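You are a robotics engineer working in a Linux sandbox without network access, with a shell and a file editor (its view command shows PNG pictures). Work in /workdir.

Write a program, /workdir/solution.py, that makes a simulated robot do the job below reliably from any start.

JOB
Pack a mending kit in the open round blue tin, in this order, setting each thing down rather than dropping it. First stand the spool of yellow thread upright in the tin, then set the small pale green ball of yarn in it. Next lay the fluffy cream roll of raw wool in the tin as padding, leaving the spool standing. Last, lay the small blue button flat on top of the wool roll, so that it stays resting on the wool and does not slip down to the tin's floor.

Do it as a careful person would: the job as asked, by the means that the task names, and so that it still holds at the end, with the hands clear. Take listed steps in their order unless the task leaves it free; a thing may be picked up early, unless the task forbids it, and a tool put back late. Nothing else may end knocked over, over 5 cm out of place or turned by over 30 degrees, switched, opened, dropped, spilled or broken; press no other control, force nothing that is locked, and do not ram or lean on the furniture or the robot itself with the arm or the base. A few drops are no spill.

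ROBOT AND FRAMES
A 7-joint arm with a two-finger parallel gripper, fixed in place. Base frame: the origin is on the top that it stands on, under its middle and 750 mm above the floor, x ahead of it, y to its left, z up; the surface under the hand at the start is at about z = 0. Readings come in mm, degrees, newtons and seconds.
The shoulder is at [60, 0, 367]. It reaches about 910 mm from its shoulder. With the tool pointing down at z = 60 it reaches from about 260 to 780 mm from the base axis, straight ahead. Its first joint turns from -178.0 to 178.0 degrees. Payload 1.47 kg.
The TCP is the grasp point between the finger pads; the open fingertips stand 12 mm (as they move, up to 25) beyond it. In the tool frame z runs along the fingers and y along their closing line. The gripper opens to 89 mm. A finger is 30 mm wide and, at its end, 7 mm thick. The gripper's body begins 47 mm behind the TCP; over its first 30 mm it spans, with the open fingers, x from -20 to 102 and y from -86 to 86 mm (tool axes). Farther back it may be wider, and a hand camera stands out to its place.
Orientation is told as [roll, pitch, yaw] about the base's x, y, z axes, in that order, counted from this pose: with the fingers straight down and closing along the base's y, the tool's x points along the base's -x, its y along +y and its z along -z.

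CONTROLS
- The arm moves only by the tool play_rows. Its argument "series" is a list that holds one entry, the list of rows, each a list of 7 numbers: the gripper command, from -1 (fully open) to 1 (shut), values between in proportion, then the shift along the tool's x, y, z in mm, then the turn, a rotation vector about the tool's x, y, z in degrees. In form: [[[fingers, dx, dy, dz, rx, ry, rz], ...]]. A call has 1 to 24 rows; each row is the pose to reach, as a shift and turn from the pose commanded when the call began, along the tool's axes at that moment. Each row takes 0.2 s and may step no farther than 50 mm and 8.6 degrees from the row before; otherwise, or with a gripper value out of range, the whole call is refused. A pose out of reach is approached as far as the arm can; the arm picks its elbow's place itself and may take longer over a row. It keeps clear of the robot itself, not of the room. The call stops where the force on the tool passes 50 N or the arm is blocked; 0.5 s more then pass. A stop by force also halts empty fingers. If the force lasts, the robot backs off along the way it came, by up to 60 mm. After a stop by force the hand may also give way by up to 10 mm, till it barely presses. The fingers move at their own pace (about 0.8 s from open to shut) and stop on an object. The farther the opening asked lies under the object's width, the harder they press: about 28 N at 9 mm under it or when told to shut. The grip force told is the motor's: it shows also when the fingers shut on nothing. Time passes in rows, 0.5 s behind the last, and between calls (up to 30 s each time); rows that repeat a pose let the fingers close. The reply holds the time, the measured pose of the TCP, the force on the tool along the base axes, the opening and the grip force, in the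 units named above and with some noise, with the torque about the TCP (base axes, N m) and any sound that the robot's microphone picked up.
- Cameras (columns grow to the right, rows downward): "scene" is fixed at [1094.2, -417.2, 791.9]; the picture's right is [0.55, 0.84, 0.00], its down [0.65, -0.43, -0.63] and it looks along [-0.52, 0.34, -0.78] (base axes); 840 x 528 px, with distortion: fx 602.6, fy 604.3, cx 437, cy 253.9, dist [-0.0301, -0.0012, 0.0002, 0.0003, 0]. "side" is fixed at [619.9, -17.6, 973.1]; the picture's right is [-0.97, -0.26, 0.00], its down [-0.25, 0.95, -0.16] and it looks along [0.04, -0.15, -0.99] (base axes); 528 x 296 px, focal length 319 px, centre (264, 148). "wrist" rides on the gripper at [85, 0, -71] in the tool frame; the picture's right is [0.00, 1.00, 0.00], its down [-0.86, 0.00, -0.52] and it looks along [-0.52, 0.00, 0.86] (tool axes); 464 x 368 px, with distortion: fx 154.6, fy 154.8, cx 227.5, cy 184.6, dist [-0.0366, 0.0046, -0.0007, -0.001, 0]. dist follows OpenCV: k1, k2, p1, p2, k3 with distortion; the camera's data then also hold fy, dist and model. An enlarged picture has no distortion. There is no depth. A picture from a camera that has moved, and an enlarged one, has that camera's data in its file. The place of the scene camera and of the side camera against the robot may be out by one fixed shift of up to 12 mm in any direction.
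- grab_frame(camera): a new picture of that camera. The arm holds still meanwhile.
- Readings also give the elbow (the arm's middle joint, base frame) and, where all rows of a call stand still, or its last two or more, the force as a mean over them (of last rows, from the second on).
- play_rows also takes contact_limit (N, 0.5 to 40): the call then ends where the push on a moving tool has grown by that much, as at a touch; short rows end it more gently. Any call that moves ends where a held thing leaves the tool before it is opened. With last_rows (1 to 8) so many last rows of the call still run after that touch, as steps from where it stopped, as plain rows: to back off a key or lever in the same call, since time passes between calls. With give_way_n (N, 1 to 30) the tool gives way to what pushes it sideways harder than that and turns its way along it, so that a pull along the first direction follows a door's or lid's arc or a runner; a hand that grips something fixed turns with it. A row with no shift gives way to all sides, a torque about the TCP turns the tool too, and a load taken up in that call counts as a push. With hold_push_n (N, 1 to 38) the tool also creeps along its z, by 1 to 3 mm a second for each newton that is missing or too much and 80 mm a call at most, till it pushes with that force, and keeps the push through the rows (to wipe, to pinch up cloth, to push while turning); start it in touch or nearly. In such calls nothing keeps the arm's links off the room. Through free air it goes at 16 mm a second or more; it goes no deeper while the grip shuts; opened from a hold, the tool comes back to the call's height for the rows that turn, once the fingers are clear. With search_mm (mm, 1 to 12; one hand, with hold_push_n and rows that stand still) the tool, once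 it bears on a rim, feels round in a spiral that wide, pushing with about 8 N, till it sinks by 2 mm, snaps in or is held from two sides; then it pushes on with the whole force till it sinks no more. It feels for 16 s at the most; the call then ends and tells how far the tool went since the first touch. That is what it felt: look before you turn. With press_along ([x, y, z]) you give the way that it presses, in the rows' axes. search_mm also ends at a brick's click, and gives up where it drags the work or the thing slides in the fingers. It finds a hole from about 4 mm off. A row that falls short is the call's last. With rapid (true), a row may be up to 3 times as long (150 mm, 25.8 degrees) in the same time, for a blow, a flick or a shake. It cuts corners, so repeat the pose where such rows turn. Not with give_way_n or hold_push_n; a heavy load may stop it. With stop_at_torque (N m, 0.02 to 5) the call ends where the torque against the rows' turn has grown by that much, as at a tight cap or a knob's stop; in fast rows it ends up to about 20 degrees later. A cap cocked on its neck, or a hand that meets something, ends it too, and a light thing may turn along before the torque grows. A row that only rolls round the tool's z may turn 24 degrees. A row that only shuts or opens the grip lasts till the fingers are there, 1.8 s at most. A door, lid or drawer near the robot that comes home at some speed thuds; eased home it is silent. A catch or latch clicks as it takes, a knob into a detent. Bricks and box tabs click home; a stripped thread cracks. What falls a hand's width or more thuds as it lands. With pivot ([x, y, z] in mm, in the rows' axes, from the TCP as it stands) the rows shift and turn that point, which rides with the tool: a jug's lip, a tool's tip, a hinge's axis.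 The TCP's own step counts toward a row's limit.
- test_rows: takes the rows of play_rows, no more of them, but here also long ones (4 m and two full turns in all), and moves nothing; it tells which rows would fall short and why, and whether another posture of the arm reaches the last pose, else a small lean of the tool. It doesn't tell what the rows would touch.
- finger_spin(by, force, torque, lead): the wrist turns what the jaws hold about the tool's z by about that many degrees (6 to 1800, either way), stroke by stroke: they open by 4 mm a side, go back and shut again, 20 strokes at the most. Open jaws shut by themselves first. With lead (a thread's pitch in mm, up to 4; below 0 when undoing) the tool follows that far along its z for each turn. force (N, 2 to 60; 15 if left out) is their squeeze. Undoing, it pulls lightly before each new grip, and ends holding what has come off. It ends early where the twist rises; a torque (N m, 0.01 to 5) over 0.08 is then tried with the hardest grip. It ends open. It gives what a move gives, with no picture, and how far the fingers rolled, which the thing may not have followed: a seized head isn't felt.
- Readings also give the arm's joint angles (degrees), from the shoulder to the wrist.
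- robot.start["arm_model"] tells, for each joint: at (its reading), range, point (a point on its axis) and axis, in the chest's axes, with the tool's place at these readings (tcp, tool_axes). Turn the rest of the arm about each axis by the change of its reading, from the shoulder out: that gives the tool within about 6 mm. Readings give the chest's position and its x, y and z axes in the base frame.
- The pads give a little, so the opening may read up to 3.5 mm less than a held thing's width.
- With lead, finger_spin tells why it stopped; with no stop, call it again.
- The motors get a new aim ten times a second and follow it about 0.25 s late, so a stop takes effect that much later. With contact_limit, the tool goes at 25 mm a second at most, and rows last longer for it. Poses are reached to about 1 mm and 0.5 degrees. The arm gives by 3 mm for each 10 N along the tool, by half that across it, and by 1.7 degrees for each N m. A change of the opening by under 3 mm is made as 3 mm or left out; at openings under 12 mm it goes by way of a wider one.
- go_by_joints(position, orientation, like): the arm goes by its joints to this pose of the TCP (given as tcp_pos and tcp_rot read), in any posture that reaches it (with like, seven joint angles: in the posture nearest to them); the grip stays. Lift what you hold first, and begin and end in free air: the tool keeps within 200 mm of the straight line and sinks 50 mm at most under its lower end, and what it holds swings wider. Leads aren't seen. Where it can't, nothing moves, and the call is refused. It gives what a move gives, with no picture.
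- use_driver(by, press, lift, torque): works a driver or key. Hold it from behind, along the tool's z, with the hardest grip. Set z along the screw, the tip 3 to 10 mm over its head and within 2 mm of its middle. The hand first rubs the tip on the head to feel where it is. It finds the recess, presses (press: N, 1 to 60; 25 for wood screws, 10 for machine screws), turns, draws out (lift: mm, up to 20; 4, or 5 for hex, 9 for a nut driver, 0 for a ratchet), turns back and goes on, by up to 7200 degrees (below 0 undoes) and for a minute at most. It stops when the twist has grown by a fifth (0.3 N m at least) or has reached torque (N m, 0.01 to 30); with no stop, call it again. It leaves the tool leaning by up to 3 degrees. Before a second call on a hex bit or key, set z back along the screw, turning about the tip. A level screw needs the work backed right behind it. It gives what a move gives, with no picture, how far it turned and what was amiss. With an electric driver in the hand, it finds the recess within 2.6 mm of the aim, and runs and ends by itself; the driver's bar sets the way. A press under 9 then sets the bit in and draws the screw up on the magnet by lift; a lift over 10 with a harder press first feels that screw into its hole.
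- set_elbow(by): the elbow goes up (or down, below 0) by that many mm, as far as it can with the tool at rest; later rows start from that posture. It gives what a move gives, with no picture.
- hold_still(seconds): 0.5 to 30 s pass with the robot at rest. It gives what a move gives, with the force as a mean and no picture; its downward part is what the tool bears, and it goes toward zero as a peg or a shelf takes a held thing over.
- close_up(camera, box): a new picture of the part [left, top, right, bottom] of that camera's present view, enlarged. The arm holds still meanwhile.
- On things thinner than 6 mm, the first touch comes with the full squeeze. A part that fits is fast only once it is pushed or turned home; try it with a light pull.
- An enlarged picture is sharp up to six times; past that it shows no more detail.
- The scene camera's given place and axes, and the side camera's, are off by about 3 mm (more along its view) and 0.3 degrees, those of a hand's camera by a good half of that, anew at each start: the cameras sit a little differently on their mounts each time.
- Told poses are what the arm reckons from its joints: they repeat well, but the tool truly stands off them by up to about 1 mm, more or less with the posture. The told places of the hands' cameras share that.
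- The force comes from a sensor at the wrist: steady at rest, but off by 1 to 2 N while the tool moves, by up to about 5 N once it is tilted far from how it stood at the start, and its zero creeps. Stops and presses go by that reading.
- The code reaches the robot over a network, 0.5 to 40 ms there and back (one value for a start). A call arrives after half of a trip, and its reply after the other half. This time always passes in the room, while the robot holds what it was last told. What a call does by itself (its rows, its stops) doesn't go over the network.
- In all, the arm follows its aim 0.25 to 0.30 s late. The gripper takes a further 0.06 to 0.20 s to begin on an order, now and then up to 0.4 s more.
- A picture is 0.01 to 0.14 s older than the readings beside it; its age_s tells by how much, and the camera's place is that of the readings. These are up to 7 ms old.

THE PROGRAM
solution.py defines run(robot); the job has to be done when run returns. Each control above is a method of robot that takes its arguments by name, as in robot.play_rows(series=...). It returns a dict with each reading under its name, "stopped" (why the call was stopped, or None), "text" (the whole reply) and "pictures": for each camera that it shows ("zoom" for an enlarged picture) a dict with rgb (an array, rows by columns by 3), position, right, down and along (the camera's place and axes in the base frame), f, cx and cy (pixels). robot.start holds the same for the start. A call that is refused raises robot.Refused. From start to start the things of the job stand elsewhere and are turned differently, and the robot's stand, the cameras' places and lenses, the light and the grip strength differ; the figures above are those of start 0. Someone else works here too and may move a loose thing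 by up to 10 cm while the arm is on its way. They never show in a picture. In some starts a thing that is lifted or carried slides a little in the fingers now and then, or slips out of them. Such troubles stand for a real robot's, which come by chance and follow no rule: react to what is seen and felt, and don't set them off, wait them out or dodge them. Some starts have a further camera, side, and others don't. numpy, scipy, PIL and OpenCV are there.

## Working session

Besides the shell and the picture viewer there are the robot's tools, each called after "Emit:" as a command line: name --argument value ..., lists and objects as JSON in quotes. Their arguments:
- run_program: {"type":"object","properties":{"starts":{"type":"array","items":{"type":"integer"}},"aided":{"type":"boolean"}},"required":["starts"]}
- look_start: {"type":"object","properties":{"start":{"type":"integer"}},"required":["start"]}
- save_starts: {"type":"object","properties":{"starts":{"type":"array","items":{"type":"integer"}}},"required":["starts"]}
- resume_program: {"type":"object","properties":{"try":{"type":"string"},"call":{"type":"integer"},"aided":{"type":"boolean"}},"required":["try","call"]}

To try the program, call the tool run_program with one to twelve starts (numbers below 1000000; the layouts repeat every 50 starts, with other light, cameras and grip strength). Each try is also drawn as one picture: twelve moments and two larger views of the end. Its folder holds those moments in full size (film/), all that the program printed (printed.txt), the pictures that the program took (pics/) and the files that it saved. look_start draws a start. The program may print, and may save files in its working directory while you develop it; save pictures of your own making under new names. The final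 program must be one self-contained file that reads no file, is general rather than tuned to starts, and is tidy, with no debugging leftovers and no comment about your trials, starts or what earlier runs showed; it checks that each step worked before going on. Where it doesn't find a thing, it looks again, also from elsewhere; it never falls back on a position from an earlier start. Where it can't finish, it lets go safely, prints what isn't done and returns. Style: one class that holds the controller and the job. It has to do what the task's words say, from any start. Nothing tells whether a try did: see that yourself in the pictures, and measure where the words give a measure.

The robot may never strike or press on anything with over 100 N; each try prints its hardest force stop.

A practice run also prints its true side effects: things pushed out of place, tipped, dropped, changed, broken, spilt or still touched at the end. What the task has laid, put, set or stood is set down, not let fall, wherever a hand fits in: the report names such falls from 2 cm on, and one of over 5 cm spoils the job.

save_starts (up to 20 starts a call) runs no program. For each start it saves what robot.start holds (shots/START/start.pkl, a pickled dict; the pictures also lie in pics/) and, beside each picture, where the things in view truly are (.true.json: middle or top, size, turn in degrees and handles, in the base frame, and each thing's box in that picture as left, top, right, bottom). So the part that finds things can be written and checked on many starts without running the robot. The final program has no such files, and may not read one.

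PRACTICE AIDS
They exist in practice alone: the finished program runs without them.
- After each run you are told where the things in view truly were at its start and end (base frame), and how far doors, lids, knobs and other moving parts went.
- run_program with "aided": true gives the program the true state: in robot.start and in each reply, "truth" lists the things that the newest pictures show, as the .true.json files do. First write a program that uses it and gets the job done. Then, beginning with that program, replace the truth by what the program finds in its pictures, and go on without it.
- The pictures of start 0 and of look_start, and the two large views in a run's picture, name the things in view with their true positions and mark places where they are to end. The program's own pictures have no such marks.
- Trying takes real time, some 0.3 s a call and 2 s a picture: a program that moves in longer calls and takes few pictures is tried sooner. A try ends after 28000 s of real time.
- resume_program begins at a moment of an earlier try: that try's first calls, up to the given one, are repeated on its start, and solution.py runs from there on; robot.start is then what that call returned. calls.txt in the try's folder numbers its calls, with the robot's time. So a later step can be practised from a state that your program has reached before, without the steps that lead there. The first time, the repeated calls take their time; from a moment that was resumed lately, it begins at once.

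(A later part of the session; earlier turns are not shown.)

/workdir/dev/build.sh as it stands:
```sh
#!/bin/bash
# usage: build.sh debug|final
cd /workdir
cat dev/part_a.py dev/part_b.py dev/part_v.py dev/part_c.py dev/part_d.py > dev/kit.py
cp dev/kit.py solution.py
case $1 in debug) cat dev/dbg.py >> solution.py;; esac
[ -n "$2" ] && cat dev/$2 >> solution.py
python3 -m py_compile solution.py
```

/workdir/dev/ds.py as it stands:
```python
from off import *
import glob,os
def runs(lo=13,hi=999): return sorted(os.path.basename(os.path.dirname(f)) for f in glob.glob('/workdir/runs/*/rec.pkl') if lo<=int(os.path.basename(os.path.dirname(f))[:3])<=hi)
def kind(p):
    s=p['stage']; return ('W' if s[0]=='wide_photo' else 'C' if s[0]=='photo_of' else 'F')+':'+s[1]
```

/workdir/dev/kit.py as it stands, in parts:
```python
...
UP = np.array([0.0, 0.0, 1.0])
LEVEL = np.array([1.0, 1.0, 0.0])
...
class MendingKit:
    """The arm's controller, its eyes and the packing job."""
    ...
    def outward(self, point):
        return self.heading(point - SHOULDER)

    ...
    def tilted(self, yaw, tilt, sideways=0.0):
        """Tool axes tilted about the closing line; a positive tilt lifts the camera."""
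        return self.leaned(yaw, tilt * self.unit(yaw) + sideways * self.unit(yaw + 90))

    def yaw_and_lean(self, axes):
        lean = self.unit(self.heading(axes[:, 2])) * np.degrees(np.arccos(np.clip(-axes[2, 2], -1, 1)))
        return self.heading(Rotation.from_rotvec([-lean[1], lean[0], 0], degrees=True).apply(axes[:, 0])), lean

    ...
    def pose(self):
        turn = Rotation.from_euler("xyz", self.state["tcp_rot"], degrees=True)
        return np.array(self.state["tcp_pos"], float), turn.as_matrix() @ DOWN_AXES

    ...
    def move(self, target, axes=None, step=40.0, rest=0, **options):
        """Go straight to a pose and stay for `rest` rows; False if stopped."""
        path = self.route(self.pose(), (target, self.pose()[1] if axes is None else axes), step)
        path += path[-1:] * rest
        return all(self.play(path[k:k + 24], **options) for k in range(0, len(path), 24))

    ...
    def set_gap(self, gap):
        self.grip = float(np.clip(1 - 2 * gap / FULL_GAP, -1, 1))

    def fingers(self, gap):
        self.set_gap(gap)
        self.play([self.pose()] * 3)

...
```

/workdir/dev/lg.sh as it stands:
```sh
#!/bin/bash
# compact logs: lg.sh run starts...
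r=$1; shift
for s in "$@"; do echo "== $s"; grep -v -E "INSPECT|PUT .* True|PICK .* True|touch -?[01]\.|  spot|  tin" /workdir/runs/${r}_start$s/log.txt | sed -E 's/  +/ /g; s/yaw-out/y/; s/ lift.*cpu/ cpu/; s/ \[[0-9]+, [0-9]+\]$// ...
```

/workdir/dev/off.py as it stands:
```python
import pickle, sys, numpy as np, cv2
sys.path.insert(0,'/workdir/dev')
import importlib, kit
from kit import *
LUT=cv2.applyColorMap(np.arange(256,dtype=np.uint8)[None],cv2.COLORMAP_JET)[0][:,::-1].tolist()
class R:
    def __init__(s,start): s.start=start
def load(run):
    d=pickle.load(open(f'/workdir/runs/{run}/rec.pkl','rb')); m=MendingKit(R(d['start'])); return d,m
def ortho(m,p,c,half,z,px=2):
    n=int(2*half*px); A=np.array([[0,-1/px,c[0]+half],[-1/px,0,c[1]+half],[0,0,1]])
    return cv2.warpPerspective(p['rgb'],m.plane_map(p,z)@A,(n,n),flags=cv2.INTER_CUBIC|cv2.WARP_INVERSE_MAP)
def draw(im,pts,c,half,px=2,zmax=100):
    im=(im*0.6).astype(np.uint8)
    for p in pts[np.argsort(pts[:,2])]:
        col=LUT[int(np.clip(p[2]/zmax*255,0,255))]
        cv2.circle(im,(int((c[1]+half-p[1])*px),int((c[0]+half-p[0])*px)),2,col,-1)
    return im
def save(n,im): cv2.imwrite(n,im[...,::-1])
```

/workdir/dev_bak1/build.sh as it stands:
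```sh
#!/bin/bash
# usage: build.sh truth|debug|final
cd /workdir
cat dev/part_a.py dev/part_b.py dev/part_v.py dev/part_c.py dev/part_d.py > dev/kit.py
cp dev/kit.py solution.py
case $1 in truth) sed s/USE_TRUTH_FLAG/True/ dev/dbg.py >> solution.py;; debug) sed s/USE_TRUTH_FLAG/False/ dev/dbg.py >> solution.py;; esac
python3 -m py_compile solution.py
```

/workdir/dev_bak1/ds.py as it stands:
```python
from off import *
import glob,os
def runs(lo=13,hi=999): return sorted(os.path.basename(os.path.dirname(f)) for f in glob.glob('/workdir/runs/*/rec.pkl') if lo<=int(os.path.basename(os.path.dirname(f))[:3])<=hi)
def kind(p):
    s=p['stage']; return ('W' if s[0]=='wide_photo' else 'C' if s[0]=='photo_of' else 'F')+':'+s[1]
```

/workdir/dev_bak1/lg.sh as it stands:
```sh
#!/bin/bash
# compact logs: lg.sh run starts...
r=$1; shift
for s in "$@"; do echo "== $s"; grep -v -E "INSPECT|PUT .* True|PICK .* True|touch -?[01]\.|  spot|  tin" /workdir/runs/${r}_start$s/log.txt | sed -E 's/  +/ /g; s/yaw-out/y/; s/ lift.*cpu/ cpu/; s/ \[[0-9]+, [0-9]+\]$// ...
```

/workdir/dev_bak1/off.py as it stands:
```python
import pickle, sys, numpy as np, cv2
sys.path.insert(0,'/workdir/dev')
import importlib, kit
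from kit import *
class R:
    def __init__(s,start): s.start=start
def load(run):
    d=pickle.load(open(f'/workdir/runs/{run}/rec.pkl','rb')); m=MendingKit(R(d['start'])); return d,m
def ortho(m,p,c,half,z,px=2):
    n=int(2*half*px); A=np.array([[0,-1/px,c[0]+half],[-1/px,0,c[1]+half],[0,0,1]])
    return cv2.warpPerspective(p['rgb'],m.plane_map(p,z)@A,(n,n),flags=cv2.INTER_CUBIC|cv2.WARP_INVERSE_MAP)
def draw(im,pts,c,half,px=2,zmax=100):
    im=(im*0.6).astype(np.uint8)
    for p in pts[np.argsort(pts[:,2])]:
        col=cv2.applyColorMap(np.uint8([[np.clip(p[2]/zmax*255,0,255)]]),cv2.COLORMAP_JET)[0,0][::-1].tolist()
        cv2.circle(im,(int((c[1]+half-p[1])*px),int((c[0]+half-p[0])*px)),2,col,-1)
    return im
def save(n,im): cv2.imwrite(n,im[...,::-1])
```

Emit:
run_program --starts '[30,50,54,70,75,81,83,89]'

```text
start 30: the program ran to its end; ended at 351 s after 197 calls; force stops 0; side effects: none; picture: runs/023_start30/film.png
truly, at the start (base frame, mm): thread spool middle [706.0, 457.0, 22.0], turned 164.0 degrees; bobbin tin middle [470.0, 430.0, 43.0], turned 0.0 degrees; small green yarn ball middle [322.0, 649.0, 14.0]; roll of raw wool middle [685.0, 166.0, 11.0], turned 76.0 degrees; button middle [613.0, 278.0, 2.0], turned 101.0 degrees; sanding block middle [370.0, 290.0, 15.0], turned 4.0 degrees; wide shed stick middle [435.0, 195.0, 4.0], turned 0.0 degrees; waxing sponge middle [520.0, 290.0, 14.0]; warp thread middle [128.0, 425.0, 23.0]; warp thread middle [123.0, 426.0, 23.0]; warp thread middle [117.0, 428.0, 23.0]; warp thread middle [113.0, 429.0, 23.0]; warp thread middle [107.0, 430.0, 23.0]; warp thread middle [102.0, 432.0, 23.0]; warp thread middle [96.0, 433.0, 23.0]; warp thread middle [92.0,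 434.0, 23.0]
truly, at the end (base frame, mm): thread spool middle [411.0, 468.0, 26.0], turned -99.0 degrees; bobbin tin middle [470.0, 430.0, 43.0], turned 0.0 degrees; small green yarn ball middle [503.0, 385.0, 18.0]; roll of raw wool middle [486.0, 445.0, 15.0], turned 47.0 degrees; button middle [485.0, 446.0, 27.0], turned 122.0 degrees; sanding block middle [370.0, 290.0, 15.0], turned 4.0 degrees; wide shed stick middle [435.0, 195.0, 4.0], turned 0.0 degrees; waxing sponge middle [520.0, 290.0, 14.0]; warp thread middle [128.0, 425.0, 23.0]; warp thread middle [123.0, 426.0, 23.0]; warp thread middle [117.0, 428.0, 23.0]; warp thread middle [113.0, 429.0, 23.0]; warp thread middle [107.0, 430.0, 23.0]; warp thread middle [102.0, 432.0, 23.0]; warp thread middle [96.0, 433.0, 23.0]; white skein middle [368.0, 597.0, 19.0]
truly, parts that move: licker-in roller turns from 0 (shut) to 360 (open) degrees: 0 at the start, 0 to 0 on the way, 0 at the end; drum carder crank turns from 0 (shut) to 360 (open) degrees: 0 at the start, 0 to 0 on the way, 0 at the end

start 50: the program ran to its end; ended at 359 s after 182 calls; force stops 0; side effects: none; picture: runs/023_start50/film.png
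truly, at the start (base frame, mm): thread spool middle [876.0, -224.0, 22.0], turned -80.0 degrees; bobbin tin middle [672.0, -63.0, 43.0], turned -45.0 degrees; small green yarn ball middle [722.0, 196.0, 14.0]; roll of raw wool middle [741.0, -359.0, 11.0], turned -116.0 degrees; button middle [825.0, -149.0, 2.0], turned -158.0 degrees; wide shed stick middle [481.0, -205.0, 4.0], turned -45.0 degrees; waxing sponge middle [608.0, -197.0, 14.0]; sanding block middle [502.0, -92.0, 15.0], turned -41.0 degrees; thread spool middle [796.0, -180.0, 22.0], turned -45.0 degrees
truly, at the end (base frame, mm): thread spool middle [665.0, 3.0, 26.0], turned 55.0 degrees; bobbin tin middle [672.0, -63.0, 43.0], turned -45.0 degrees; small green yarn ball middle [658.0, -119.0, 18.0]; roll of raw wool middle [709.0, -68.0, 15.0], turned -18.0 degrees; button middle [709.0, -67.0, 27.0], turned 170.0 degrees; sanding block middle [502.0, -92.0, 15.0], turned -41.0 degrees; wide shed stick middle [481.0, -205.0, 4.0], turned -45.0 degrees; waxing sponge middle [608.0, -197.0, 14.0]; warp thread middle [426.0, 175.0, 23.0]; warp thread middle [424.0, 179.0, 23.0]; warp thread middle [421.0, 184.0, 23.0]; warp thread middle [418.0, 189.0, 23.0]; warp thread middle [415.0, 194.0, 23.0]; warp thread middle [413.0, 198.0, 23.0]; warp thread middle [410.0, 203.0, 23.0]; white skein middle [717.0, 127.0, 19.0]
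truly, parts that move: licker-in roller turns from 0 (shut) to 360 (open) degrees: 0 at the start, 0 to 0 on the way, 0 at the end; drum carder crank turns from 0 (shut) to 360 (open) degrees: 0 at the start, 0 to 0 on the way, 0 at the end

start 54: the program ran to its end; ended at 320 s after 174 calls; force stops 0; side effects: none; picture: runs/023_start54/film.png
truly, at the start (base frame, mm): thread spool middle [752.0, 482.0, 22.0], turned 83.0 degrees; bobbin tin middle [520.0, 430.0, 43.0], turned 0.0 degrees; small green yarn ball middle [372.0, 649.0, 14.0]; roll of raw wool middle [750.0, 184.0, 11.0], turned 81.0 degrees; button middle [640.0, 274.0, 2.0], turned -133.0 degrees; warp thread middle [178.0, 425.0, 23.0]; warp thread middle [173.0, 426.0, 23.0]; warp thread middle [167.0, 428.0, 23.0]; warp thread middle [163.0, 429.0, 23.0]; warp thread middle [157.0, 430.0, 23.0]; warp thread middle [152.0, 432.0, 23.0]; warp thread middle [146.0, 433.0, 23.0]; warp thread middle [142.0, 434.0, 23.0]; warp thread middle [136.0, 436.0, 23.0]; warp thread middle [131.0, 437.0, 23.0]; warp thread middle [125.0, 435.0, 23.0]
truly, at the end (base frame, mm): thread spool middle [477.0, 470.0, 26.0], turned -180.0 degrees; bobbin tin middle [520.0, 430.0, 43.0], turned 0.0 degrees; small green yarn ball middle [549.0, 390.0, 18.0]; roll of raw wool middle [546.0, 457.0, 15.0], turned 43.0 degrees; button middle [546.0, 458.0, 27.0], turned -111.0 degrees; sanding block middle [420.0, 290.0, 15.0], turned 4.0 degrees; wide shed stick middle [485.0, 195.0, 4.0], turned 0.0 degrees; waxing sponge middle [570.0, 290.0, 14.0]; warp thread middle [178.0, 425.0, 23.0]; warp thread middle [173.0, 426.0, 23.0]; warp thread middle [167.0, 428.0, 23.0];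 warp thread middle [163.0, 429.0, 23.0]; warp thread middle [157.0, 430.0, 23.0]; warp thread middle [152.0, 432.0, 23.0]; warp thread middle [146.0, 433.0, 23.0]; white skein middle [418.0, 597.0, 19.0]
truly, parts that move: licker-in roller turns from 0 (shut) to 360 (open) degrees: 0 at the start, 0 to 0 on the way, 0 at the end; drum carder crank turns from 0 (shut) to 360 (open) degrees: 0 at the start, 0 to 0 on the way, 0 at the end

start 70: the program ran to its end; ended at 315 s after 174 calls; force stops 0; side effects: none; picture: runs/023_start70/film.png
truly, at the start (base frame, mm): thread spool middle [754.0, 473.0, 22.0], turned -152.0 degrees; bobbin tin middle [520.0, 430.0, 43.0], turned 0.0 degrees; small green yarn ball middle [372.0, 649.0, 14.0]; roll of raw wool middle [756.0, 383.0, 11.0], turned 91.0 degrees; button middle [694.0, 152.0, 2.0], turned 110.0 degrees; warp thread middle [178.0, 425.0, 23.0]; warp thread middle [173.0, 426.0, 23.0]; warp thread middle [167.0, 428.0, 23.0]; warp thread middle [163.0, 429.0, 23.0]; warp thread middle [157.0, 430.0, 23.0]; warp thread middle [152.0, 432.0, 23.0]; warp thread middle [146.0, 433.0, 23.0]; warp thread middle [142.0, 434.0, 23.0]; warp thread middle [136.0, 436.0, 23.0]; warp thread middle [131.0, 437.0, 23.0]; warp thread middle [125.0, 435.0, 23.0]
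truly, at the end (base frame, mm): thread spool middle [476.0, 470.0, 26.0], turned -53.0 degrees; bobbin tin middle [520.0, 430.0, 43.0], turned 0.0 degrees; small green yarn ball middle [550.0, 384.0, 18.0]; roll of raw wool middle [562.0, 458.0, 15.0], turned 49.0 degrees; button middle [564.0, 458.0, 27.0], turned 129.0 degrees; sanding block middle [420.0, 290.0, 15.0], turned 4.0 degrees; wide shed stick middle [485.0, 195.0, 4.0], turned 0.0 degrees; waxing sponge middle [570.0, 290.0, 14.0]; warp thread middle [178.0, 425.0, 23.0]; warp thread middle [173.0, 426.0, 23.0]; warp thread middle [167.0, 428.0, 23.0]; warp thread middle [163.0, 429.0, 23.0]; warp thread middle [157.0, 430.0, 23.0]; warp thread middle [152.0, 432.0, 23.0]; warp thread middle [146.0, 433.0, 23.0]; white skein middle [418.0, 597.0, 19.0]
truly, parts that move: licker-in roller turns from 0 (shut) to 360 (open) degrees: 0 at the start, 0 to 0 on the way, 0 at the end; drum carder crank turns from 0 (shut) to 360 (open) degrees: 0 at the start, 0 to 0 on the way, 0 at the end

start 75: the program ran to its end; ended at 328 s after 174 calls; force stops 0; side effects: none; picture: runs/023_start75/film.png
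truly, at the start (base frame, mm): thread spool middle [746.0, 479.0, 22.0], turned -80.0 degrees; bobbin tin middle [520.0, 430.0, 43.0], turned 0.0 degrees; small green yarn ball middle [372.0, 649.0, 14.0]; roll of raw wool middle [772.0, 217.0, 11.0], turned 144.0 degrees; button middle [694.0, 482.0, 2.0], turned -9.0 degrees; sanding block middle [420.0, 290.0, 15.0], turned 4.0 degrees; warp thread middle [178.0, 425.0, 23.0]; warp thread middle [173.0, 426.0, 23.0]; warp thread middle [167.0, 428.0, 23.0]; warp thread middle [163.0, 429.0, 23.0]; warp thread middle [157.0, 430.0, 23.0]; warp thread middle [152.0, 432.0, 23.0]; warp thread middle [146.0, 433.0, 23.0]; warp thread middle [142.0, 434.0, 23.0]; wide shed stick middle [485.0, 195.0, 4.0], turned 0.0 degrees; warp thread middle [136.0, 436.0, 23.0]
truly, at the end (base frame, mm): thread spool middle [489.0, 469.0, 26.0], turned 3.0 degrees; bobbin tin middle [520.0, 430.0, 43.0], turned 0.0 degrees; small green yarn ball middle [550.0, 385.0, 18.0]; roll of raw wool middle [552.0, 440.0, 15.0], turned -138.0 degrees; button middle [559.0, 445.0, 27.0], turned -36.0 degrees; sanding block middle [420.0, 290.0, 15.0], turned 4.0 degrees; wide shed stick middle [485.0, 195.0, 4.0], turned 0.0 degrees; waxing sponge middle [570.0, 290.0, 14.0]; warp thread middle [178.0, 425.0, 23.0]; warp thread middle [173.0, 426.0, 23.0]; warp thread middle [167.0, 428.0, 23.0]; warp thread middle [163.0, 429.0, 23.0]; warp thread middle [157.0, 430.0, 23.0]; warp thread middle [152.0, 432.0, 23.0]; warp thread middle [146.0, 433.0, 23.0]; white skein middle [418.0, 597.0, 19.0]
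truly, parts that move: licker-in roller turns from 0 (shut) to 360 (open) degrees: 0 at the start, 0 to 0 on the way, 0 at the end; drum carder crank turns from 0 (shut) to 360 (open) degrees: 0 at the start, 0 to 0 on the way, 0 at the end

start 81: the program ran to its end; ended at 359 s after 197 calls; force stops 0; side effects: none; picture: runs/023_start81/film.png
truly, at the start (base frame, mm): thread spool middle [762.0, 463.0, 22.0], turned 35.0 degrees; bobbin tin middle [520.0, 430.0, 43.0], turned 0.0 degrees; small green yarn ball middle [372.0, 649.0, 14.0]; roll of raw wool middle [764.0, 178.0, 11.0], turned -179.0 degrees; button middle [694.0, 396.0, 2.0], turned 3.0 degrees; wide shed stick middle [485.0, 195.0, 4.0], turned 0.0 degrees; sanding block middle [420.0, 290.0, 15.0], turned 4.0 degrees; waxing sponge middle [570.0, 290.0, 14.0]
truly, at the end (base frame, mm): thread spool middle [486.0, 495.0, 26.0], turned 100.0 degrees; bobbin tin middle [520.0, 430.0, 43.0], turned 0.0 degrees; small green yarn ball middle [549.0, 385.0, 18.0]; roll of raw wool middle [533.0, 444.0, 15.0], turned -137.0 degrees; button middle [534.0, 447.0, 27.0], turned -52.0 degrees; sanding block middle [420.0, 290.0, 15.0], turned 4.0 degrees; wide shed stick middle [485.0, 195.0, 4.0], turned 0.0 degrees; waxing sponge middle [570.0, 290.0, 14.0]; warp thread middle [178.0, 425.0, 23.0]; warp thread middle [173.0, 426.0, 23.0]; warp thread middle [167.0, 428.0, 23.0]; warp thread middle [163.0, 429.0, 23.0]; warp thread middle [157.0, 430.0, 23.0]; warp thread middle [152.0, 432.0, 23.0]; warp thread middle [146.0, 433.0, 23.0]; white skein middle [418.0, 597.0, 19.0]
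truly, parts that move: licker-in roller turns from 0 (shut) to 360 (open) degrees: 0 at the start, 0 to 0 on the way, 0 at the end; drum carder crank turns from 0 (shut) to 360 (open) degrees: 0 at the start, 0 to 0 on the way, 0 at the end

start 83: the program ran to its end; ended at 394 s after 211 calls; force stops 0; side effects: none; picture: runs/023_start83/film.png
truly, at the start (base frame, mm): thread spool middle [773.0, 454.0, 22.0], turned -142.0 degrees; bobbin tin middle [520.0, 430.0, 43.0], turned 0.0 degrees; small green yarn ball middle [372.0, 649.0, 14.0]; roll of raw wool middle [706.0, 188.0, 11.0], turned 69.0 degrees; button middle [760.0, 384.0, 2.0], turned 5.0 degrees; warp thread middle [178.0, 425.0, 23.0]; warp thread middle [173.0, 426.0, 23.0]; warp thread middle [167.0, 428.0, 23.0]; warp thread middle [163.0, 429.0, 23.0]; warp thread middle [157.0, 430.0, 23.0]; warp thread middle [152.0, 432.0, 23.0]; warp thread middle [146.0, 433.0, 23.0]; warp thread middle [142.0, 434.0, 23.0]; warp thread middle [136.0, 436.0, 23.0]; warp thread middle [131.0, 437.0, 23.0]; warp thread middle [125.0, 435.0, 23.0]
truly, at the end (base frame, mm): thread spool middle [488.0, 469.0, 26.0], turned -49.0 degrees; bobbin tin middle [520.0, 430.0, 43.0], turned 0.0 degrees; small green yarn ball middle [550.0, 384.0, 18.0]; roll of raw wool middle [546.0, 444.0, 15.0], turned 28.0 degrees; button middle [546.0, 443.0, 27.0], turned 21.0 degrees; sanding block middle [420.0, 290.0, 15.0], turned 4.0 degrees; wide shed stick middle [485.0, 195.0, 4.0], turned 0.0 degrees; waxing sponge middle [570.0, 290.0, 14.0]; warp thread middle [178.0, 425.0, 23.0]; warp thread middle [173.0, 426.0, 23.0]; warp thread middle [167.0, 428.0, 23.0]; warp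 thread middle [163.0, 429.0, 23.0]; warp thread middle [157.0, 430.0, 23.0]; warp thread middle [152.0, 432.0, 23.0]; warp thread middle [146.0, 433.0, 23.0]; white skein middle [418.0, 597.0, 19.0]
truly, parts that move: licker-in roller turns from 0 (shut) to 360 (open) degrees: 0 at the start, 0 to 0 on the way, 0 at the end; drum carder crank turns from 0 (shut) to 360 (open) degrees: 0 at the start, 0 to 0 on the way, 0 at the end

start 89: the program ran to its end; ended at 319 s after 178 calls; force stops 0; side effects: none; picture: runs/023_start89/film.png
truly, at the start (base frame, mm): thread spool middle [757.0, 483.0, 22.0], turned -151.0 degrees; bobbin tin middle [520.0, 430.0, 43.0], turned 0.0 degrees; small green yarn ball middle [372.0, 649.0, 14.0]; roll of raw wool middle [702.0, 336.0, 11.0], turned -86.0 degrees; button middle [663.0, 243.0, 2.0], turned -157.0 degrees; wide shed stick middle [485.0, 195.0, 4.0], turned 0.0 degrees; waxing sponge middle [570.0, 290.0, 14.0]; sanding block middle [420.0, 290.0, 15.0], turned 4.0 degrees
truly, at the end (base frame, mm): thread spool middle [479.0, 469.0, 26.0], turned -52.0 degrees; bobbin tin middle [520.0, 430.0, 43.0], turned 0.0 degrees; small green yarn ball middle [551.0, 384.0, 18.0]; roll of raw wool middle [547.0, 455.0, 15.0], turned -152.0 degrees; button middle [552.0, 460.0, 27.0], turned -151.0 degrees; sanding block middle [420.0, 290.0, 15.0], turned 4.0 degrees; wide shed stick middle [485.0, 195.0, 4.0], turned 0.0 degrees; waxing sponge middle [570.0, 290.0, 14.0]; warp thread middle [178.0, 425.0, 23.0]; warp thread middle [173.0, 426.0, 23.0]; warp thread middle [167.0, 428.0, 23.0]; warp thread middle [163.0, 429.0, 23.0]; warp thread middle [157.0, 430.0, 23.0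]; warp thread middle [152.0, 432.0, 23.0]; warp thread middle [146.0, 433.0, 23.0]; white skein middle [418.0, 597.0, 19.0]
truly, parts that move: licker-in roller turns from 0 (shut) to 360 (open) degrees: 0 at the start, 0 to 0 on the way, 0 at the end; drum carder crank turns from 0 (shut) to 360 (open) degrees: 0 at the start, 0 to 0 on the way, 0 at the end
```

```bash
cd /workdir; cat runs/023_start*/printed.txt; N=30 dev/lg.sh 023 30 50 54 70 75 81 83 89 | grep -v "lens error" | sed -E 's/ cpu.*//'; for s in 30 50 54 70 75 81 83 89; do awk 'BEGIN{m=0} $1>25 {gsub(/[][,]/,""); if(($4>m)||(-$4>m)) m=($4>0?$4:-$4)} END{printf "%d ", m}' runs/023_start$s/joints.txt; done
```

```text
== 30
36.0 way spool y -160 lean 42 gap 44 cost 9.6 total 10.5 least 10.5 spare 54 [697.3 446.5 44.5]
69.0 way spool y -80 lean 42 gap 38 cost 1.9 total 5.0 least 5.5 spare 73 [423.4 461.1 48.5]
120.4 way ball y 72 lean 32 gap 52 cost 2.5 total 6.8 least 3.9 spare 39 [325.4 646.9 32. ]
280.8 PICK button False gap 33.8 
== 50
50.3 way spool y 160 lean 45 gap 44 cost 12.8 total 19.3 least 5.9 spare 6 [ 864.7 -214. 46.7]
81.1 way spool y -80 lean 45 gap 38 cost 3.3 total 9.6 least 4.0 spare 48 [665.8 -11.9 50.7]
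109.1 way spool y -80 lean 45 gap 38 cost 3.3 total 9.6 least 4.0 spare 46 [668.3 -13.1 50.7]
164.2 way ball y -104 lean 12 gap 52 cost 0.8 total 8.0 least 3.0 spare 7 [726.9 201.3 30.5]
193.9 way ball y -100 lean 12 gap 47 cost 0.0 total 0.3 least 7.6 spare 93 [ 661.9 -114.5 34.5]
244.9 way wool y -69 lean 31 gap 73 cost 8.2 total 10.0 least 20.0 spare 5 [ 742. -356.1 34. ]
311.4 way button y 24 lean 24 gap 34 cost 1.3 total 3.5 least 5.5 spare 8 [ 831.5 -149.5 28.9]
== 54
36.5 way spool y -0 lean 42 gap 44 cost 4.6 total 5.0 least 17.3 spare 9 [741.5 476.1 44.5]
113.3 way ball y -112 lean 12 gap 52 cost 1.2 total 3.8 least 5.1 spare 11 [373.6 650.4 30.5]
140.4 way ball y 80 lean 12 gap 47 cost 0.9 total 1.2 least 7.7 spare 82 [548.6 388.6 34.5]
== 70
36.0 way spool y 0 lean 39 gap 44 cost 4.1 total 5.1 least 12.7 spare 10 [743.1 465.6 45.1]
130.7 way ball y -100 lean 12 gap 47 cost 0.9 total 1.2 least 7.7 spare 83 [548.2 386.5 34.5]
186.6 way wool y 41 lean 42 gap 73 cost 5.9 total 6.1 least 19.1 spare 17 [755.1 375.5 29.8]
209.1 way wool y 1 lean 42 gap 53 cost 3.6 total 15.8 least 2.9 spare 157 [554.4 451.3 33.8]
232.2 touch 13.3
== 75
36.7 way spool y 0 lean 42 gap 44 cost 3.6 total 4.1 least 15.2 spare 8 [741.5 476. 41.3]
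112.0 way ball y 72 lean 28 gap 52 cost 2.0 total 6.8 least 3.6 spare 18 [376.8 647.5 32. ]
222.6 way wool y 1 lean 16 gap 49 cost 3.2 total 7.2 least 4.3 spare 113 [555.7 441. 33.2]
279.4 way button y 24 lean 28 gap 34 cost 1.7 total 3.6 least 6.6 spare 6 [694.2 483. 29.1]
== 81
41.9 way spool y -160 lean 45 gap 44 cost 12.8 total 13.9 least 13.0 spare 15 [750. 449.5 46.7]
72.6 way spool y -109 lean 45 gap 38 cost 3.6 total 12.6 least 3.0 spare 94 [495.4 479.5 50.7]
124.2 way ball y 72 lean 32 gap 52 cost 2.5 total 8.7 least 2.9 spare 19 [375.9 647.3 32. ]
267.5 way wool y -0 lean 8 gap 49 cost 0.1 total 1.2 least 7.9 spare 100 [532.6 444.2 31.8]
== 83
49.4 way spool y -160 lean 45 gap 44 cost 12.8 total 14.2 least 13.4 spare 11 [761.8 438.9 46.7]
79.8 PICK spool False gap 0.0 
104.2 way spool y 0 lean 45 gap 44 cost 4.2 total 4.6 least 16.3 spare 9 [794.7 392.9 41. ]
180.1 way ball y 72 lean 36 gap 52 cost 3.0 total 7.1 least 4.1 spare 18 [377.1 646.6 31.9]
294.0 way wool y -14 lean 0 gap 49 cost 2.9 total 3.6 least 6.9 spare 58 [546.9 443.6 30. ]
== 89
41.6 way spool y 0 lean 45 gap 44 cost 5.2 total 6.2 least 16.5 spare 7 [747. 477.3 43.8]
119.5 way ball y 72 lean 32 gap 52 cost 2.5 total 7.4 least 3.6 spare 17 [377.1 648.4 32. ]
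226.6 way wool y -15 lean 16 gap 49 cost 3.6 total 3.6 least 10.8 spare 110 [543.5 454.7 33.2]
60 67 58 71 105 45 106 105 
```

```bash
cd /workdir; awk '$1>80 && $1<135' runs/023_start50/log.txt | cut -c1-170; echo; awk '$1>185 && $1<250' runs/023_start70/log.txt | cut -c1-170;  awk '$1>205 && $1<245' runs/023_start70/joints.txt; echo; awk '$1>262 && $1<305' runs/023_start30/log.txt | cut -c1-170
```

```text
81.1 PICK spool True gap 27.6 
81.1 way spool yaw-out -80 lean 45 gap 38 cost 3.3 total 9.6 least 4.0 spare 48 [665.8 -11.9  50.7] lift 40 back 0 cpu 7.2 [3084, 2222]
102.5   tin pic 13 110 [678.6 -73.8   0. ] err None
109.1   tin pic 14 130 [676.3 -65.1   0. ] err None
109.1 INSPECT []
109.1 way spool yaw-out -80 lean 45 gap 38 cost 3.3 total 9.6 least 4.0 spare 46 [668.3 -13.1  50.7] lift 40 back 0 cpu 5.9 [3084, 2222]
129.7 touch -0.5
133.2 PUT spool True [665.4   5.1   4. ] 

186.6 way wool yaw-out 41 lean 42 gap 73 cost 5.9 total 6.1 least 19.1 spare 17 [755.1 375.5  29.8] lift 40 back 35 cpu 0.7 [3295, 2080]
200.8   spot wool pic 38 10 [755.7 379.6   0. ] 89  0.75 sure n 1 cpu 0.5
209.1 PICK wool True gap 43.2 
209.1 way wool yaw-out 1 lean 42 gap 53 cost 3.6 total 15.8 least 2.9 spare 157 [554.4 451.3  33.8] lift 40 back 0 cpu 10.1 [3295, 2080]
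225.5   tin pic 39 110 [520.9 431.1   0. ] err None
232.2 touch 13.3
235.1 PUT wool True [558.7 455.3   4. ] 
241.8   tin pic 40 130 [520.8 430.5   0. ] err None
241.8   spot spool pic 41 90 [476.1 470.1   4. ] 0  0.96 sure n 1 cpu 0.1
241.8   spot ball pic 41 90 [550.1 382.2   4. ] 0  0.75 sure n 1 cpu 0.6
241.8   spot wool pic 41 90 [563.7 457.6   4. ] 47  0.70 sure n 1 cpu 1.1
241.8 INSPECT ['spool', 'ball', 'wool']
241.8   spot button pic 0 400 [695.6 149.4   0. ] 0  0.80 sure n 1 cpu 1.1
206.2 [12, 84, 26, 49, 21, 27, -77] [755, 375, 30] move/grasp/pick
208.0 [12, 83, 26, 49, 21, 26, -77] [755, 376, 31] grasp/pick/pick
209.1 [11, 81, 26, 51, 21, 27, -77] [756, 375, 41] move/follow/grasp
220.2 [11, 77, 26, 55, 21, 27, -75] [755, 376, 71] move/<genexpr>/follow
221.2 [7, 68, 26, 66, 26, 25, -79] [746, 353, 95] move/<genexpr>/follow
222.6 [6, 60, 25, 70, 25, 28, -75] [747, 354, 159] move/follow/carry
225.5 [33, 41, 19, 110, 46, -17, -50] [554, 451, 159] move/carry/put
227.8 [26, 57, 28, 104, 38, -27, -51] [554, 452, 74] move/follow/set_down
230.1 [25, 61, 29, 102, 34, -29, -51] [555, 451, 48] move/follow/set_down
231.2 [25, 61, 29, 102, 34, -29, -51] [555, 451, 47] move/touch_down/touch_down
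232.2 [25, 61, 29, 102, 34, -29, -51] [555, 451, 47] move/touch_down/touch_down
233.8 [25, 61, 29, 102, 34, -29, -51] [555, 451, 47] set_down/put/put
235.1 [26, 58, 28, 104, 36, -28, -51] [555, 452, 64] move/follow/set_down
235.8 [26, 56, 28, 105, 38, -27, -50] [554, 451, 74] move/<genexpr>/follow
236.6 [27, 56, 27, 104, 38, -26, -51] [554, 452, 73] move/<genexpr>/follow
238.9 [54, 27, -7, 112, 48, -1, -42] [554, 450, 251] move/follow/rise
241.8 [83, -7, -47, 152, -35, 2, 27] [400, 317, 244] move/travel/look_down

267.5 way button yaw-out 0 lean 0 gap 34 cost 0.0 total 0.0 least 12.2 spare 98 [611.4 277.5  25. ] lift 40 back 0 cpu 1.5 [4260, 968]
280.8   spot button pic 51 10 NONE cpu 0.0
280.8 PICK button False gap 33.8 
292.2   spot button pic 52 130 [665.6 195.1   0. ] 0  0.83 sure n 1 cpu 0.2
292.2   spot button pic 53 15 [665.3 194.8   0. ] 0  0.87 sure n 1 cpu 0.0
294.0   spot button pic 54 130 [665.5 195.1   0. ] 0  0.83 sure n 1 cpu 0.1
294.0   spot button pic 55 15 [665.4 194.9   0. ] 0  0.88 sure n 1 cpu 0.0
303.1 way button yaw-out 0 lean 0 gap 34 cost 0.0 total 0.0 least 20.0 spare 80 [665.4 194.9  25. ] lift 40 back 0 cpu 0.8 [3720, 1193]
```

```bash
cd /workdir/dev; python3 - <<'E'
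from ds import *
ims=[]
for run,idx in (('023_start70',(38,39,41)),('023_start50',(13,14,16))):
    d,m=load(run); row=[]
    for i in idx:
        im=np.zeros((374,464,3),np.uint8); r=d['pics'][i]['rgb'][:374,:464]; im[:r.shape[0],:r.shape[1]]=r
        cv2.putText(im,f"{run} {i} {kind(d['pics'][i])}",(4,14),0,0.5,(0,255,255),1); row.append(im)
    ims.append(np.hstack(row))
save('m1.png',np.vstack(ims))
E
```

```text
(no output)
```

View /workdir/dev/m1.png

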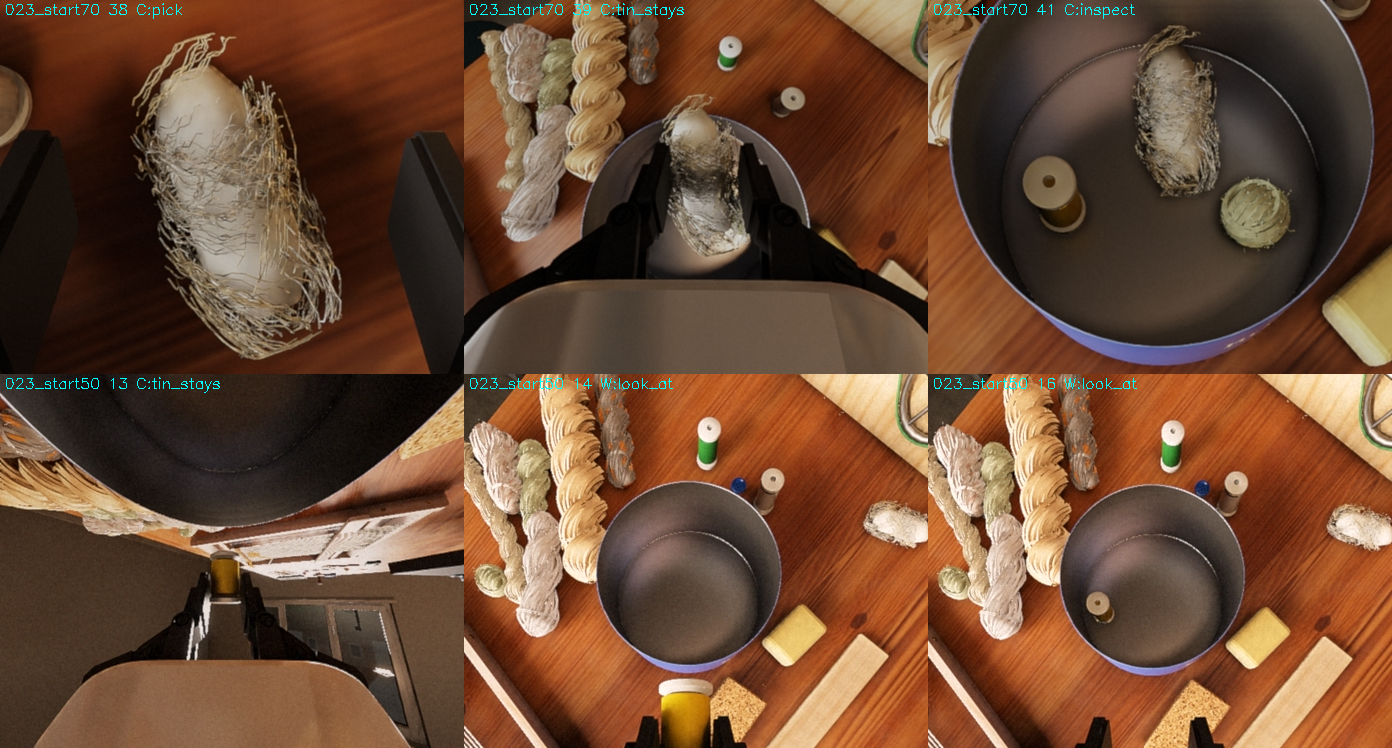

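```bash
cd /workdir; head -8 runs/023_start50/log.txt | cut -c1-120; grep -E " 2(2[0-9]|3[0-6])\.[0-9] s" runs/023_start70/calls.txt; cat > dev/exp4.py <<'E'

def run(robot):
    m=MendingKit(robot); m.grip=1.0; out=[]
    def tell():
        o=robot.grab_frame(camera='wrist'); T={t['name']:t for t in o['truth']}
        w=T.get('roll of raw wool',{}); t=T.get('bobbin tin',{})
        print(m.state['tcp_pos'],m.state['force'],m.state['torque'],m.state['finger_gap'],(m.state['stopped'] or '')[:30],'wool',w.get('centre'),w.get('yaw'),w.get('tilt'),'tin',t.get('centre'),t.get('tilt'))
    tell(); p,a=m.pose()
    for z in (60,54,50,48,46,44,42,40,38,36):
        m.move(p*LEVEL+z*UP,a,step=1,rest=3); tell()
        if np.linalg.norm(m.state['force'])>12: break
E
dev/build.sh final exp4.py
```

```text
0.0   tin pic None 450 [682.6 -65.6   0. ] err None
0.0   tin pic None 450 [672.6 -56.8   0. ] err None
8.3   tin pic 0 260 [675.5 -64.7   0. ] err None
13.2   tin pic 1 20 [673.4 -65.5   0. ] err None
35.0   tin pic 2 20 [674.4 -62.4   0. ] err None
35.0   lens error [-0.1  1.6]
35.0   spot spool pic 0 400 [ 877.7 -222.4    0. ] 0  0.93 sure n 3 cpu 1.0
41.2   spot spool pic 3 130 [ 880.  -224.4    0. ] 0  0.96 sure n 3 cpu 0.1
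114 220.2 s play_rows
115 221.2 s play_rows
116 222.6 s play_rows
117 225.5 s play_rows
118 225.5 s close_up
119 227.8 s play_rows
120 230.1 s play_rows
121 231.2 s play_rows
122 232.2 s play_rows
123 233.8 s play_rows
124 235.1 s play_rows
125 235.8 s play_rows
126 236.6 s play_rows
```

Emit:
resume_program --try "023_start70" --call 119 --aided true

```text
start 70: the program ran to its end; ended at 244 s after 15 calls; force stops 0; side effects: wool roll is still touched; picture: runs/024_start70/film.png
truly, at the start (base frame, mm): thread spool middle [754.0, 473.0, 22.0], turned -152.0 degrees; bobbin tin middle [520.0, 430.0, 43.0], turned 0.0 degrees; small green yarn ball middle [372.0, 649.0, 14.0]; roll of raw wool middle [756.0, 383.0, 11.0], turned 91.0 degrees; button middle [694.0, 152.0, 2.0], turned 110.0 degrees; warp thread middle [178.0, 425.0, 23.0]; warp thread middle [173.0, 426.0, 23.0]; warp thread middle [167.0, 428.0, 23.0]; warp thread middle [163.0, 429.0, 23.0]; warp thread middle [157.0, 430.0, 23.0]; warp thread middle [152.0, 432.0, 23.0]; warp thread middle [146.0, 433.0, 23.0]; warp thread middle [142.0, 434.0, 23.0]; warp thread middle [136.0, 436.0, 23.0]; warp thread middle [131.0, 437.0, 23.0]; warp thread middle [125.0, 435.0, 23.0]
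truly, at the end (base frame, mm): thread spool middle [476.0, 470.0, 26.0], turned -53.0 degrees; bobbin tin middle [521.0, 431.0, 43.0], turned 0.0 degrees; small green yarn ball middle [551.0, 384.0, 18.0]; roll of raw wool middle [562.0, 462.0, 24.0], turned 51.0 degrees; button middle [694.0, 152.0, 2.0], turned 110.0 degrees; thread spool middle [690.0, 435.0, 22.0], turned 0.0 degrees; thread spool middle [690.0, 535.0, 22.0], turned 80.0 degrees; waxing sponge middle [570.0, 290.0, 14.0]; thick straw skein middle [544.0, 633.0, 27.0]; small red skein middle [513.0, 639.0, 8.0]; white skein middle [418.0, 597.0, 19.0]; sanding block middle [420.0, 290.0, 15.0], turned 4.0 degrees; grey and orange skein middle [634.0, 649.0, 17.0]; pale green skein middle [510.0, 687.0, 16.0]; wide shed stick middle [485.0, 195.0, 4.0], turned 0.0 degrees; thin cream skein middle [437.0, 699.0, 13.0]
truly, parts that move: licker-in roller turns from 0 (shut) to 360 (open) degrees: 0 at the start, 0 to 0 on the way, 0 at the end; drum carder crank turns from 0 (shut) to 360 (open) degrees: 0 at the start, 0 to 0 on the way, 0 at the end
[554.5, 452.4, 73.5] [-1.3, -0.8, 0.7] [-0.05, 0.05, 0.01] 37.7  wool [561.0, 462.0, 51.0] 52.0 28 tin [520.0, 430.0, 43.0] 0
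[554.5, 452.6, 60.3] [0.0, 0.6, 0.6] [-0.07, 0.0, -0.07] 37.1  wool [562.0, 462.0, 37.0] 52.0 28 tin [520.0, 430.0, 43.0] 0
[554.7, 452.3, 53.7] [0.4, 0.1, 0.5] [0.0, 0.02, -0.01] 37.1  wool [562.0, 461.0, 31.0] 52.0 28 tin [520.0, 430.0, 43.0] 0
[554.5, 452.4, 50.5] [0.6, 0.6, 0.5] [-0.06, 0.04, -0.03] 37.1  wool [562.0, 462.0, 28.0] 52.0 28 tin [520.0, 430.0, 43.0] 0
[554.2, 452.3, 48.0] [0.1, 0.4, 0.5] [-0.04, 0.0, -0.04] 37.1  wool [561.0, 462.0, 25.0] 51.0 28 tin [520.0, 430.0, 43.0] 0
[554.6, 452.3, 47.1] [-0.8, 0.7, 3.4] [-0.04, 0.07, -0.05] 37.1  wool [562.0, 461.0, 24.0] 51.0 27 tin [520.0, 430.0, 43.0] 0
[554.8, 452.3, 46.9] [-2.8, -1.3, 8.4] [-0.09, 0.1, -0.01] 37.1  wool [562.0, 461.0, 24.0] 52.0 27 tin [521.0, 430.0, 43.0] 0
[555.0, 452.5, 46.5] [-5.6, -4.9, 15.6] [-0.11, 0.07, 0.12] 37.1  wool [562.0, 462.0, 24.0] 51.0 27 tin [521.0, 431.0, 43.0] 0
```

```bash
cd /workdir; grep -E " 20[0-9]\.[0-9] s" runs/023_start70/calls.txt; cat > dev/exp4.py <<'E'

def run(robot):
    m=MendingKit(robot); m.set_gap(73)
    def tell(k):
        o=robot.grab_frame(camera='wrist'); T={t['name']:t for t in o['truth']}
        w=T.get('roll of raw wool',{})
        print(k,m.state['tcp_pos'],m.state['force'],m.state['finger_gap'],(m.state['stopped'] or '')[:30],'wool',w.get('centre'),w.get('yaw'),w.get('tilt'))
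    tell('start'); p,a=m.pose(); print(m.yaw_and_lean(a))
    for k in range(3):
        m.fingers(0); tell('shut'); m.fingers(0); tell('shut')
        if k<2: m.fingers(m.state['finger_gap']+10); tell('open')
    m.move(p+30*UP,a,step=4); tell('up'); m.state=robot.hold_still(seconds=10); tell('later')
E
dev/build.sh final exp4.py
```

```text
108 200.8 s play_rows
109 200.8 s close_up
110 204.5 s play_rows
111 206.2 s play_rows
112 208.0 s play_rows
113 209.1 s play_rows
```

Emit:
resume_program --try "023_start70" --call 111 --aided true

```text
start 70: the program ran to its end; ended at 230 s after 21 calls; force stops 0; side effects: wool roll is still touched; picture: runs/025_start70/film.png
truly, at the start (base frame, mm): thread spool middle [754.0, 473.0, 22.0], turned -152.0 degrees; bobbin tin middle [520.0, 430.0, 43.0], turned 0.0 degrees; small green yarn ball middle [372.0, 649.0, 14.0]; roll of raw wool middle [756.0, 383.0, 11.0], turned 91.0 degrees; button middle [694.0, 152.0, 2.0], turned 110.0 degrees; warp thread middle [178.0, 425.0, 23.0]; warp thread middle [173.0, 426.0, 23.0]; warp thread middle [167.0, 428.0, 23.0]; warp thread middle [163.0, 429.0, 23.0]; warp thread middle [157.0, 430.0, 23.0]; warp thread middle [152.0, 432.0, 23.0]; warp thread middle [146.0, 433.0, 23.0]; warp thread middle [142.0, 434.0, 23.0]; warp thread middle [136.0, 436.0, 23.0]; warp thread middle [131.0, 437.0, 23.0]; warp thread middle [125.0, 435.0, 23.0]
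truly, at the end (base frame, mm): thread spool middle [476.0, 470.0, 26.0], turned -53.0 degrees; bobbin tin middle [520.0, 430.0, 43.0], turned 0.0 degrees; small green yarn ball middle [550.0, 384.0, 18.0]; roll of raw wool middle [757.0, 387.0, 41.0], turned 83.0 degrees; button middle [694.0, 152.0, 2.0], turned 110.0 degrees; thread spool middle [690.0, 435.0, 22.0], turned 0.0 degrees; thread spool middle [690.0, 535.0, 22.0], turned 80.0 degrees; licker-in roller middle [928.0, 336.0, 79.0], turned to 0.0 degrees (shut 0.0, open 360.0); drum carder crank middle [933.0, 440.0, 106.0], turned to 0.0 degrees (shut 0.0, open 360.0); waxing sponge middle [570.0, 290.0, 14.0]; grey and orange skein middle [634.0, 649.0, 17.0]; wide shed stick middle [485.0, 195.0, 4.0], turned 0.0 degrees; thick straw skein middle [544.0, 633.0, 27.0]; sanding block middle [420.0, 290.0, 15.0], turned 4.0 degrees; small red skein middle [513.0, 639.0, 8.0]; blue needle dish middle [930.0, 690.0, 13.0], turned 0.0 degrees
truly, parts that move: licker-in roller turns from 0 (shut) to 360 (open) degrees: 0 at the start, 0 to 0 on the way, 0 at the end; drum carder crank turns from 0 (shut) to 360 (open) degrees: 0 at the start, 0 to 0 on the way, 0 at the end
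start [755.3, 375.3, 30.4] [0.0, 0.2, 0.3] 72.8  wool [756.0, 383.0, 11.0] 91.0 0
(np.float64(69.63838641181202), array([14.53732994, 39.40398685,  0.        ]))
shut [755.0, 375.5, 30.6] [0.5, 0.1, 1.0] 43.2  wool [757.0, 386.0, 11.0] 83.0 0
shut [755.0, 375.6, 30.6] [0.5, 0.2, 1.0] 43.2  wool [757.0, 386.0, 11.0] 83.0 0
open [755.8, 374.9, 30.3] [0.4, 0.5, 0.5] 53.6  wool [757.0, 386.0, 11.0] 83.0 0
shut [755.5, 375.0, 30.0] [0.3, 0.2, 0.2] 43.2  wool [757.0, 386.0, 11.0] 83.0 2
shut [755.5, 375.0, 30.0] [0.4, 0.4, 0.2] 43.2  wool [757.0, 386.0, 11.0] 83.0 2
open [755.5, 375.0, 30.0] [0.3, 0.4, 0.1] 52.8  wool [757.0, 386.0, 11.0] 83.0 0
shut [755.5, 375.0, 29.9] [0.4, 0.5, 0.2] 43.5  wool [757.0, 387.0, 11.0] 83.0 1
shut [755.5, 375.0, 29.9] [0.4, 0.4, 0.2] 43.5  wool [757.0, 387.0, 11.0] 83.0 1
up [755.1, 375.5, 60.1] [0.5, 0.3, 0.3] 43.2  wool [757.0, 387.0, 41.0] 83.0 1
later [755.0, 375.8, 60.1] [0.3, 0.4, 0.4] 43.2  wool [757.0, 387.0, 41.0] 83.0 1
```

```bash
cd /workdir; cat > dev/exp4.py <<'E'

def run(robot):
    m=MendingKit(robot); m.grip=1.0
    def tell(k):
        T={t['name']:t for t in m.state['truth']}
        w=T.get('roll of raw wool',{})
        print(k,m.state['time_s'],m.state['tcp_pos'],m.state['force'],m.state['finger_gap'],m.state['grip_force'],(m.state['stopped'] or '')[:30],'wool',w.get('centre'),w.get('yaw'),w.get('tilt'))
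    p,a=m.pose(); m.state=robot.hold_still(seconds=10); m.state['truth']=robot.grab_frame(camera='wrist')['truth']; tell('wait')
    for q in ([755.1,375.5,69.8],[746,353,95],[746.5,353.5,159]):
        m.move(np.array(q),a,step=20); tell('up')
    m.move(np.array([554.4,451.3,159]),m.tilted(m.outward(np.array([554.4,451.3,0]))+1,42),step=25,rest=3); tell('over')
    m.move(np.array([554.4,451.3,74]),step=20); tell('down')
E
dev/build.sh final exp4.py
```

```text
(no output)
```

Emit:
resume_program --try "023_start70" --call 113 --aided true

```text
start 70: the program ran to its end; ended at 228 s after 7 calls; force stops 0; side effects: wool roll is still touched; picture: runs/026_start70/film.png
truly, at the start (base frame, mm): thread spool middle [754.0, 473.0, 22.0], turned -152.0 degrees; bobbin tin middle [520.0, 430.0, 43.0], turned 0.0 degrees; small green yarn ball middle [372.0, 649.0, 14.0]; roll of raw wool middle [756.0, 383.0, 11.0], turned 91.0 degrees; button middle [694.0, 152.0, 2.0], turned 110.0 degrees; warp thread middle [178.0, 425.0, 23.0]; warp thread middle [173.0, 426.0, 23.0]; warp thread middle [167.0, 428.0, 23.0]; warp thread middle [163.0, 429.0, 23.0]; warp thread middle [157.0, 430.0, 23.0]; warp thread middle [152.0, 432.0, 23.0]; warp thread middle [146.0, 433.0, 23.0]; warp thread middle [142.0, 434.0, 23.0]; warp thread middle [136.0, 436.0, 23.0]; warp thread middle [131.0, 437.0, 23.0]; warp thread middle [125.0, 435.0, 23.0]
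truly, at the end (base frame, mm): thread spool middle [476.0, 470.0, 26.0], turned -53.0 degrees; bobbin tin middle [521.0, 430.0, 43.0], turned 0.0 degrees; small green yarn ball middle [550.0, 384.0, 18.0]; roll of raw wool middle [562.0, 461.0, 51.0], turned 52.0 degrees; button middle [694.0, 152.0, 2.0], turned 110.0 degrees; thread spool middle [690.0, 435.0, 22.0], turned 0.0 degrees; thread spool middle [690.0, 535.0, 22.0], turned 80.0 degrees; waxing sponge middle [570.0, 290.0, 14.0]; thick straw skein middle [544.0, 633.0, 27.0]; small red skein middle [513.0, 639.0, 8.0]; white skein middle [418.0, 597.0, 19.0]; sanding block middle [420.0, 290.0, 15.0], turned 4.0 degrees; grey and orange skein middle [634.0, 649.0, 17.0]; pale green skein middle [510.0, 687.0, 16.0]; wide shed stick middle [485.0, 195.0, 4.0], turned 0.0 degrees; thin cream skein middle [437.0, 699.0, 13.0]
truly, parts that move: licker-in roller turns from 0 (shut) to 360 (open) degrees: 0 at the start, 0 to 0 on the way, 0 at the end; drum carder crank turns from 0 (shut) to 360 (open) degrees: 0 at the start, 0 to 0 on the way, 0 at the end
wait 219.6 [755.8, 375.2, 40.8] [0.1, 0.7, 0.6] 42.9 27.3  wool [758.0, 386.0, 21.0] 82.0 0
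up 220.6 [754.4, 375.2, 70.3] [0.5, 0.1, 0.2] 42.9 27.7  wool [756.0, 386.0, 50.0] 82.0 0
up 221.7 [745.9, 354.0, 94.9] [0.3, 0.2, 0.7] 42.9 27.8  wool [748.0, 364.0, 75.0] 83.0 0
up 223.0 [747.1, 353.0, 159.5] [0.2, 0.5, 0.6] 42.9 27.0  wool [749.0, 364.0, 139.0] 82.0 1
over 226.0 [554.5, 451.1, 158.4] [0.5, 0.4, 1.1] 42.9 26.5  wool [561.0, 459.0, 138.0] 56.0 0
down 228.1 [554.7, 451.8, 73.6] [-0.1, 0.3, 0.2] 37.1 26.7  wool [562.0, 461.0, 51.0] 52.0 25
```

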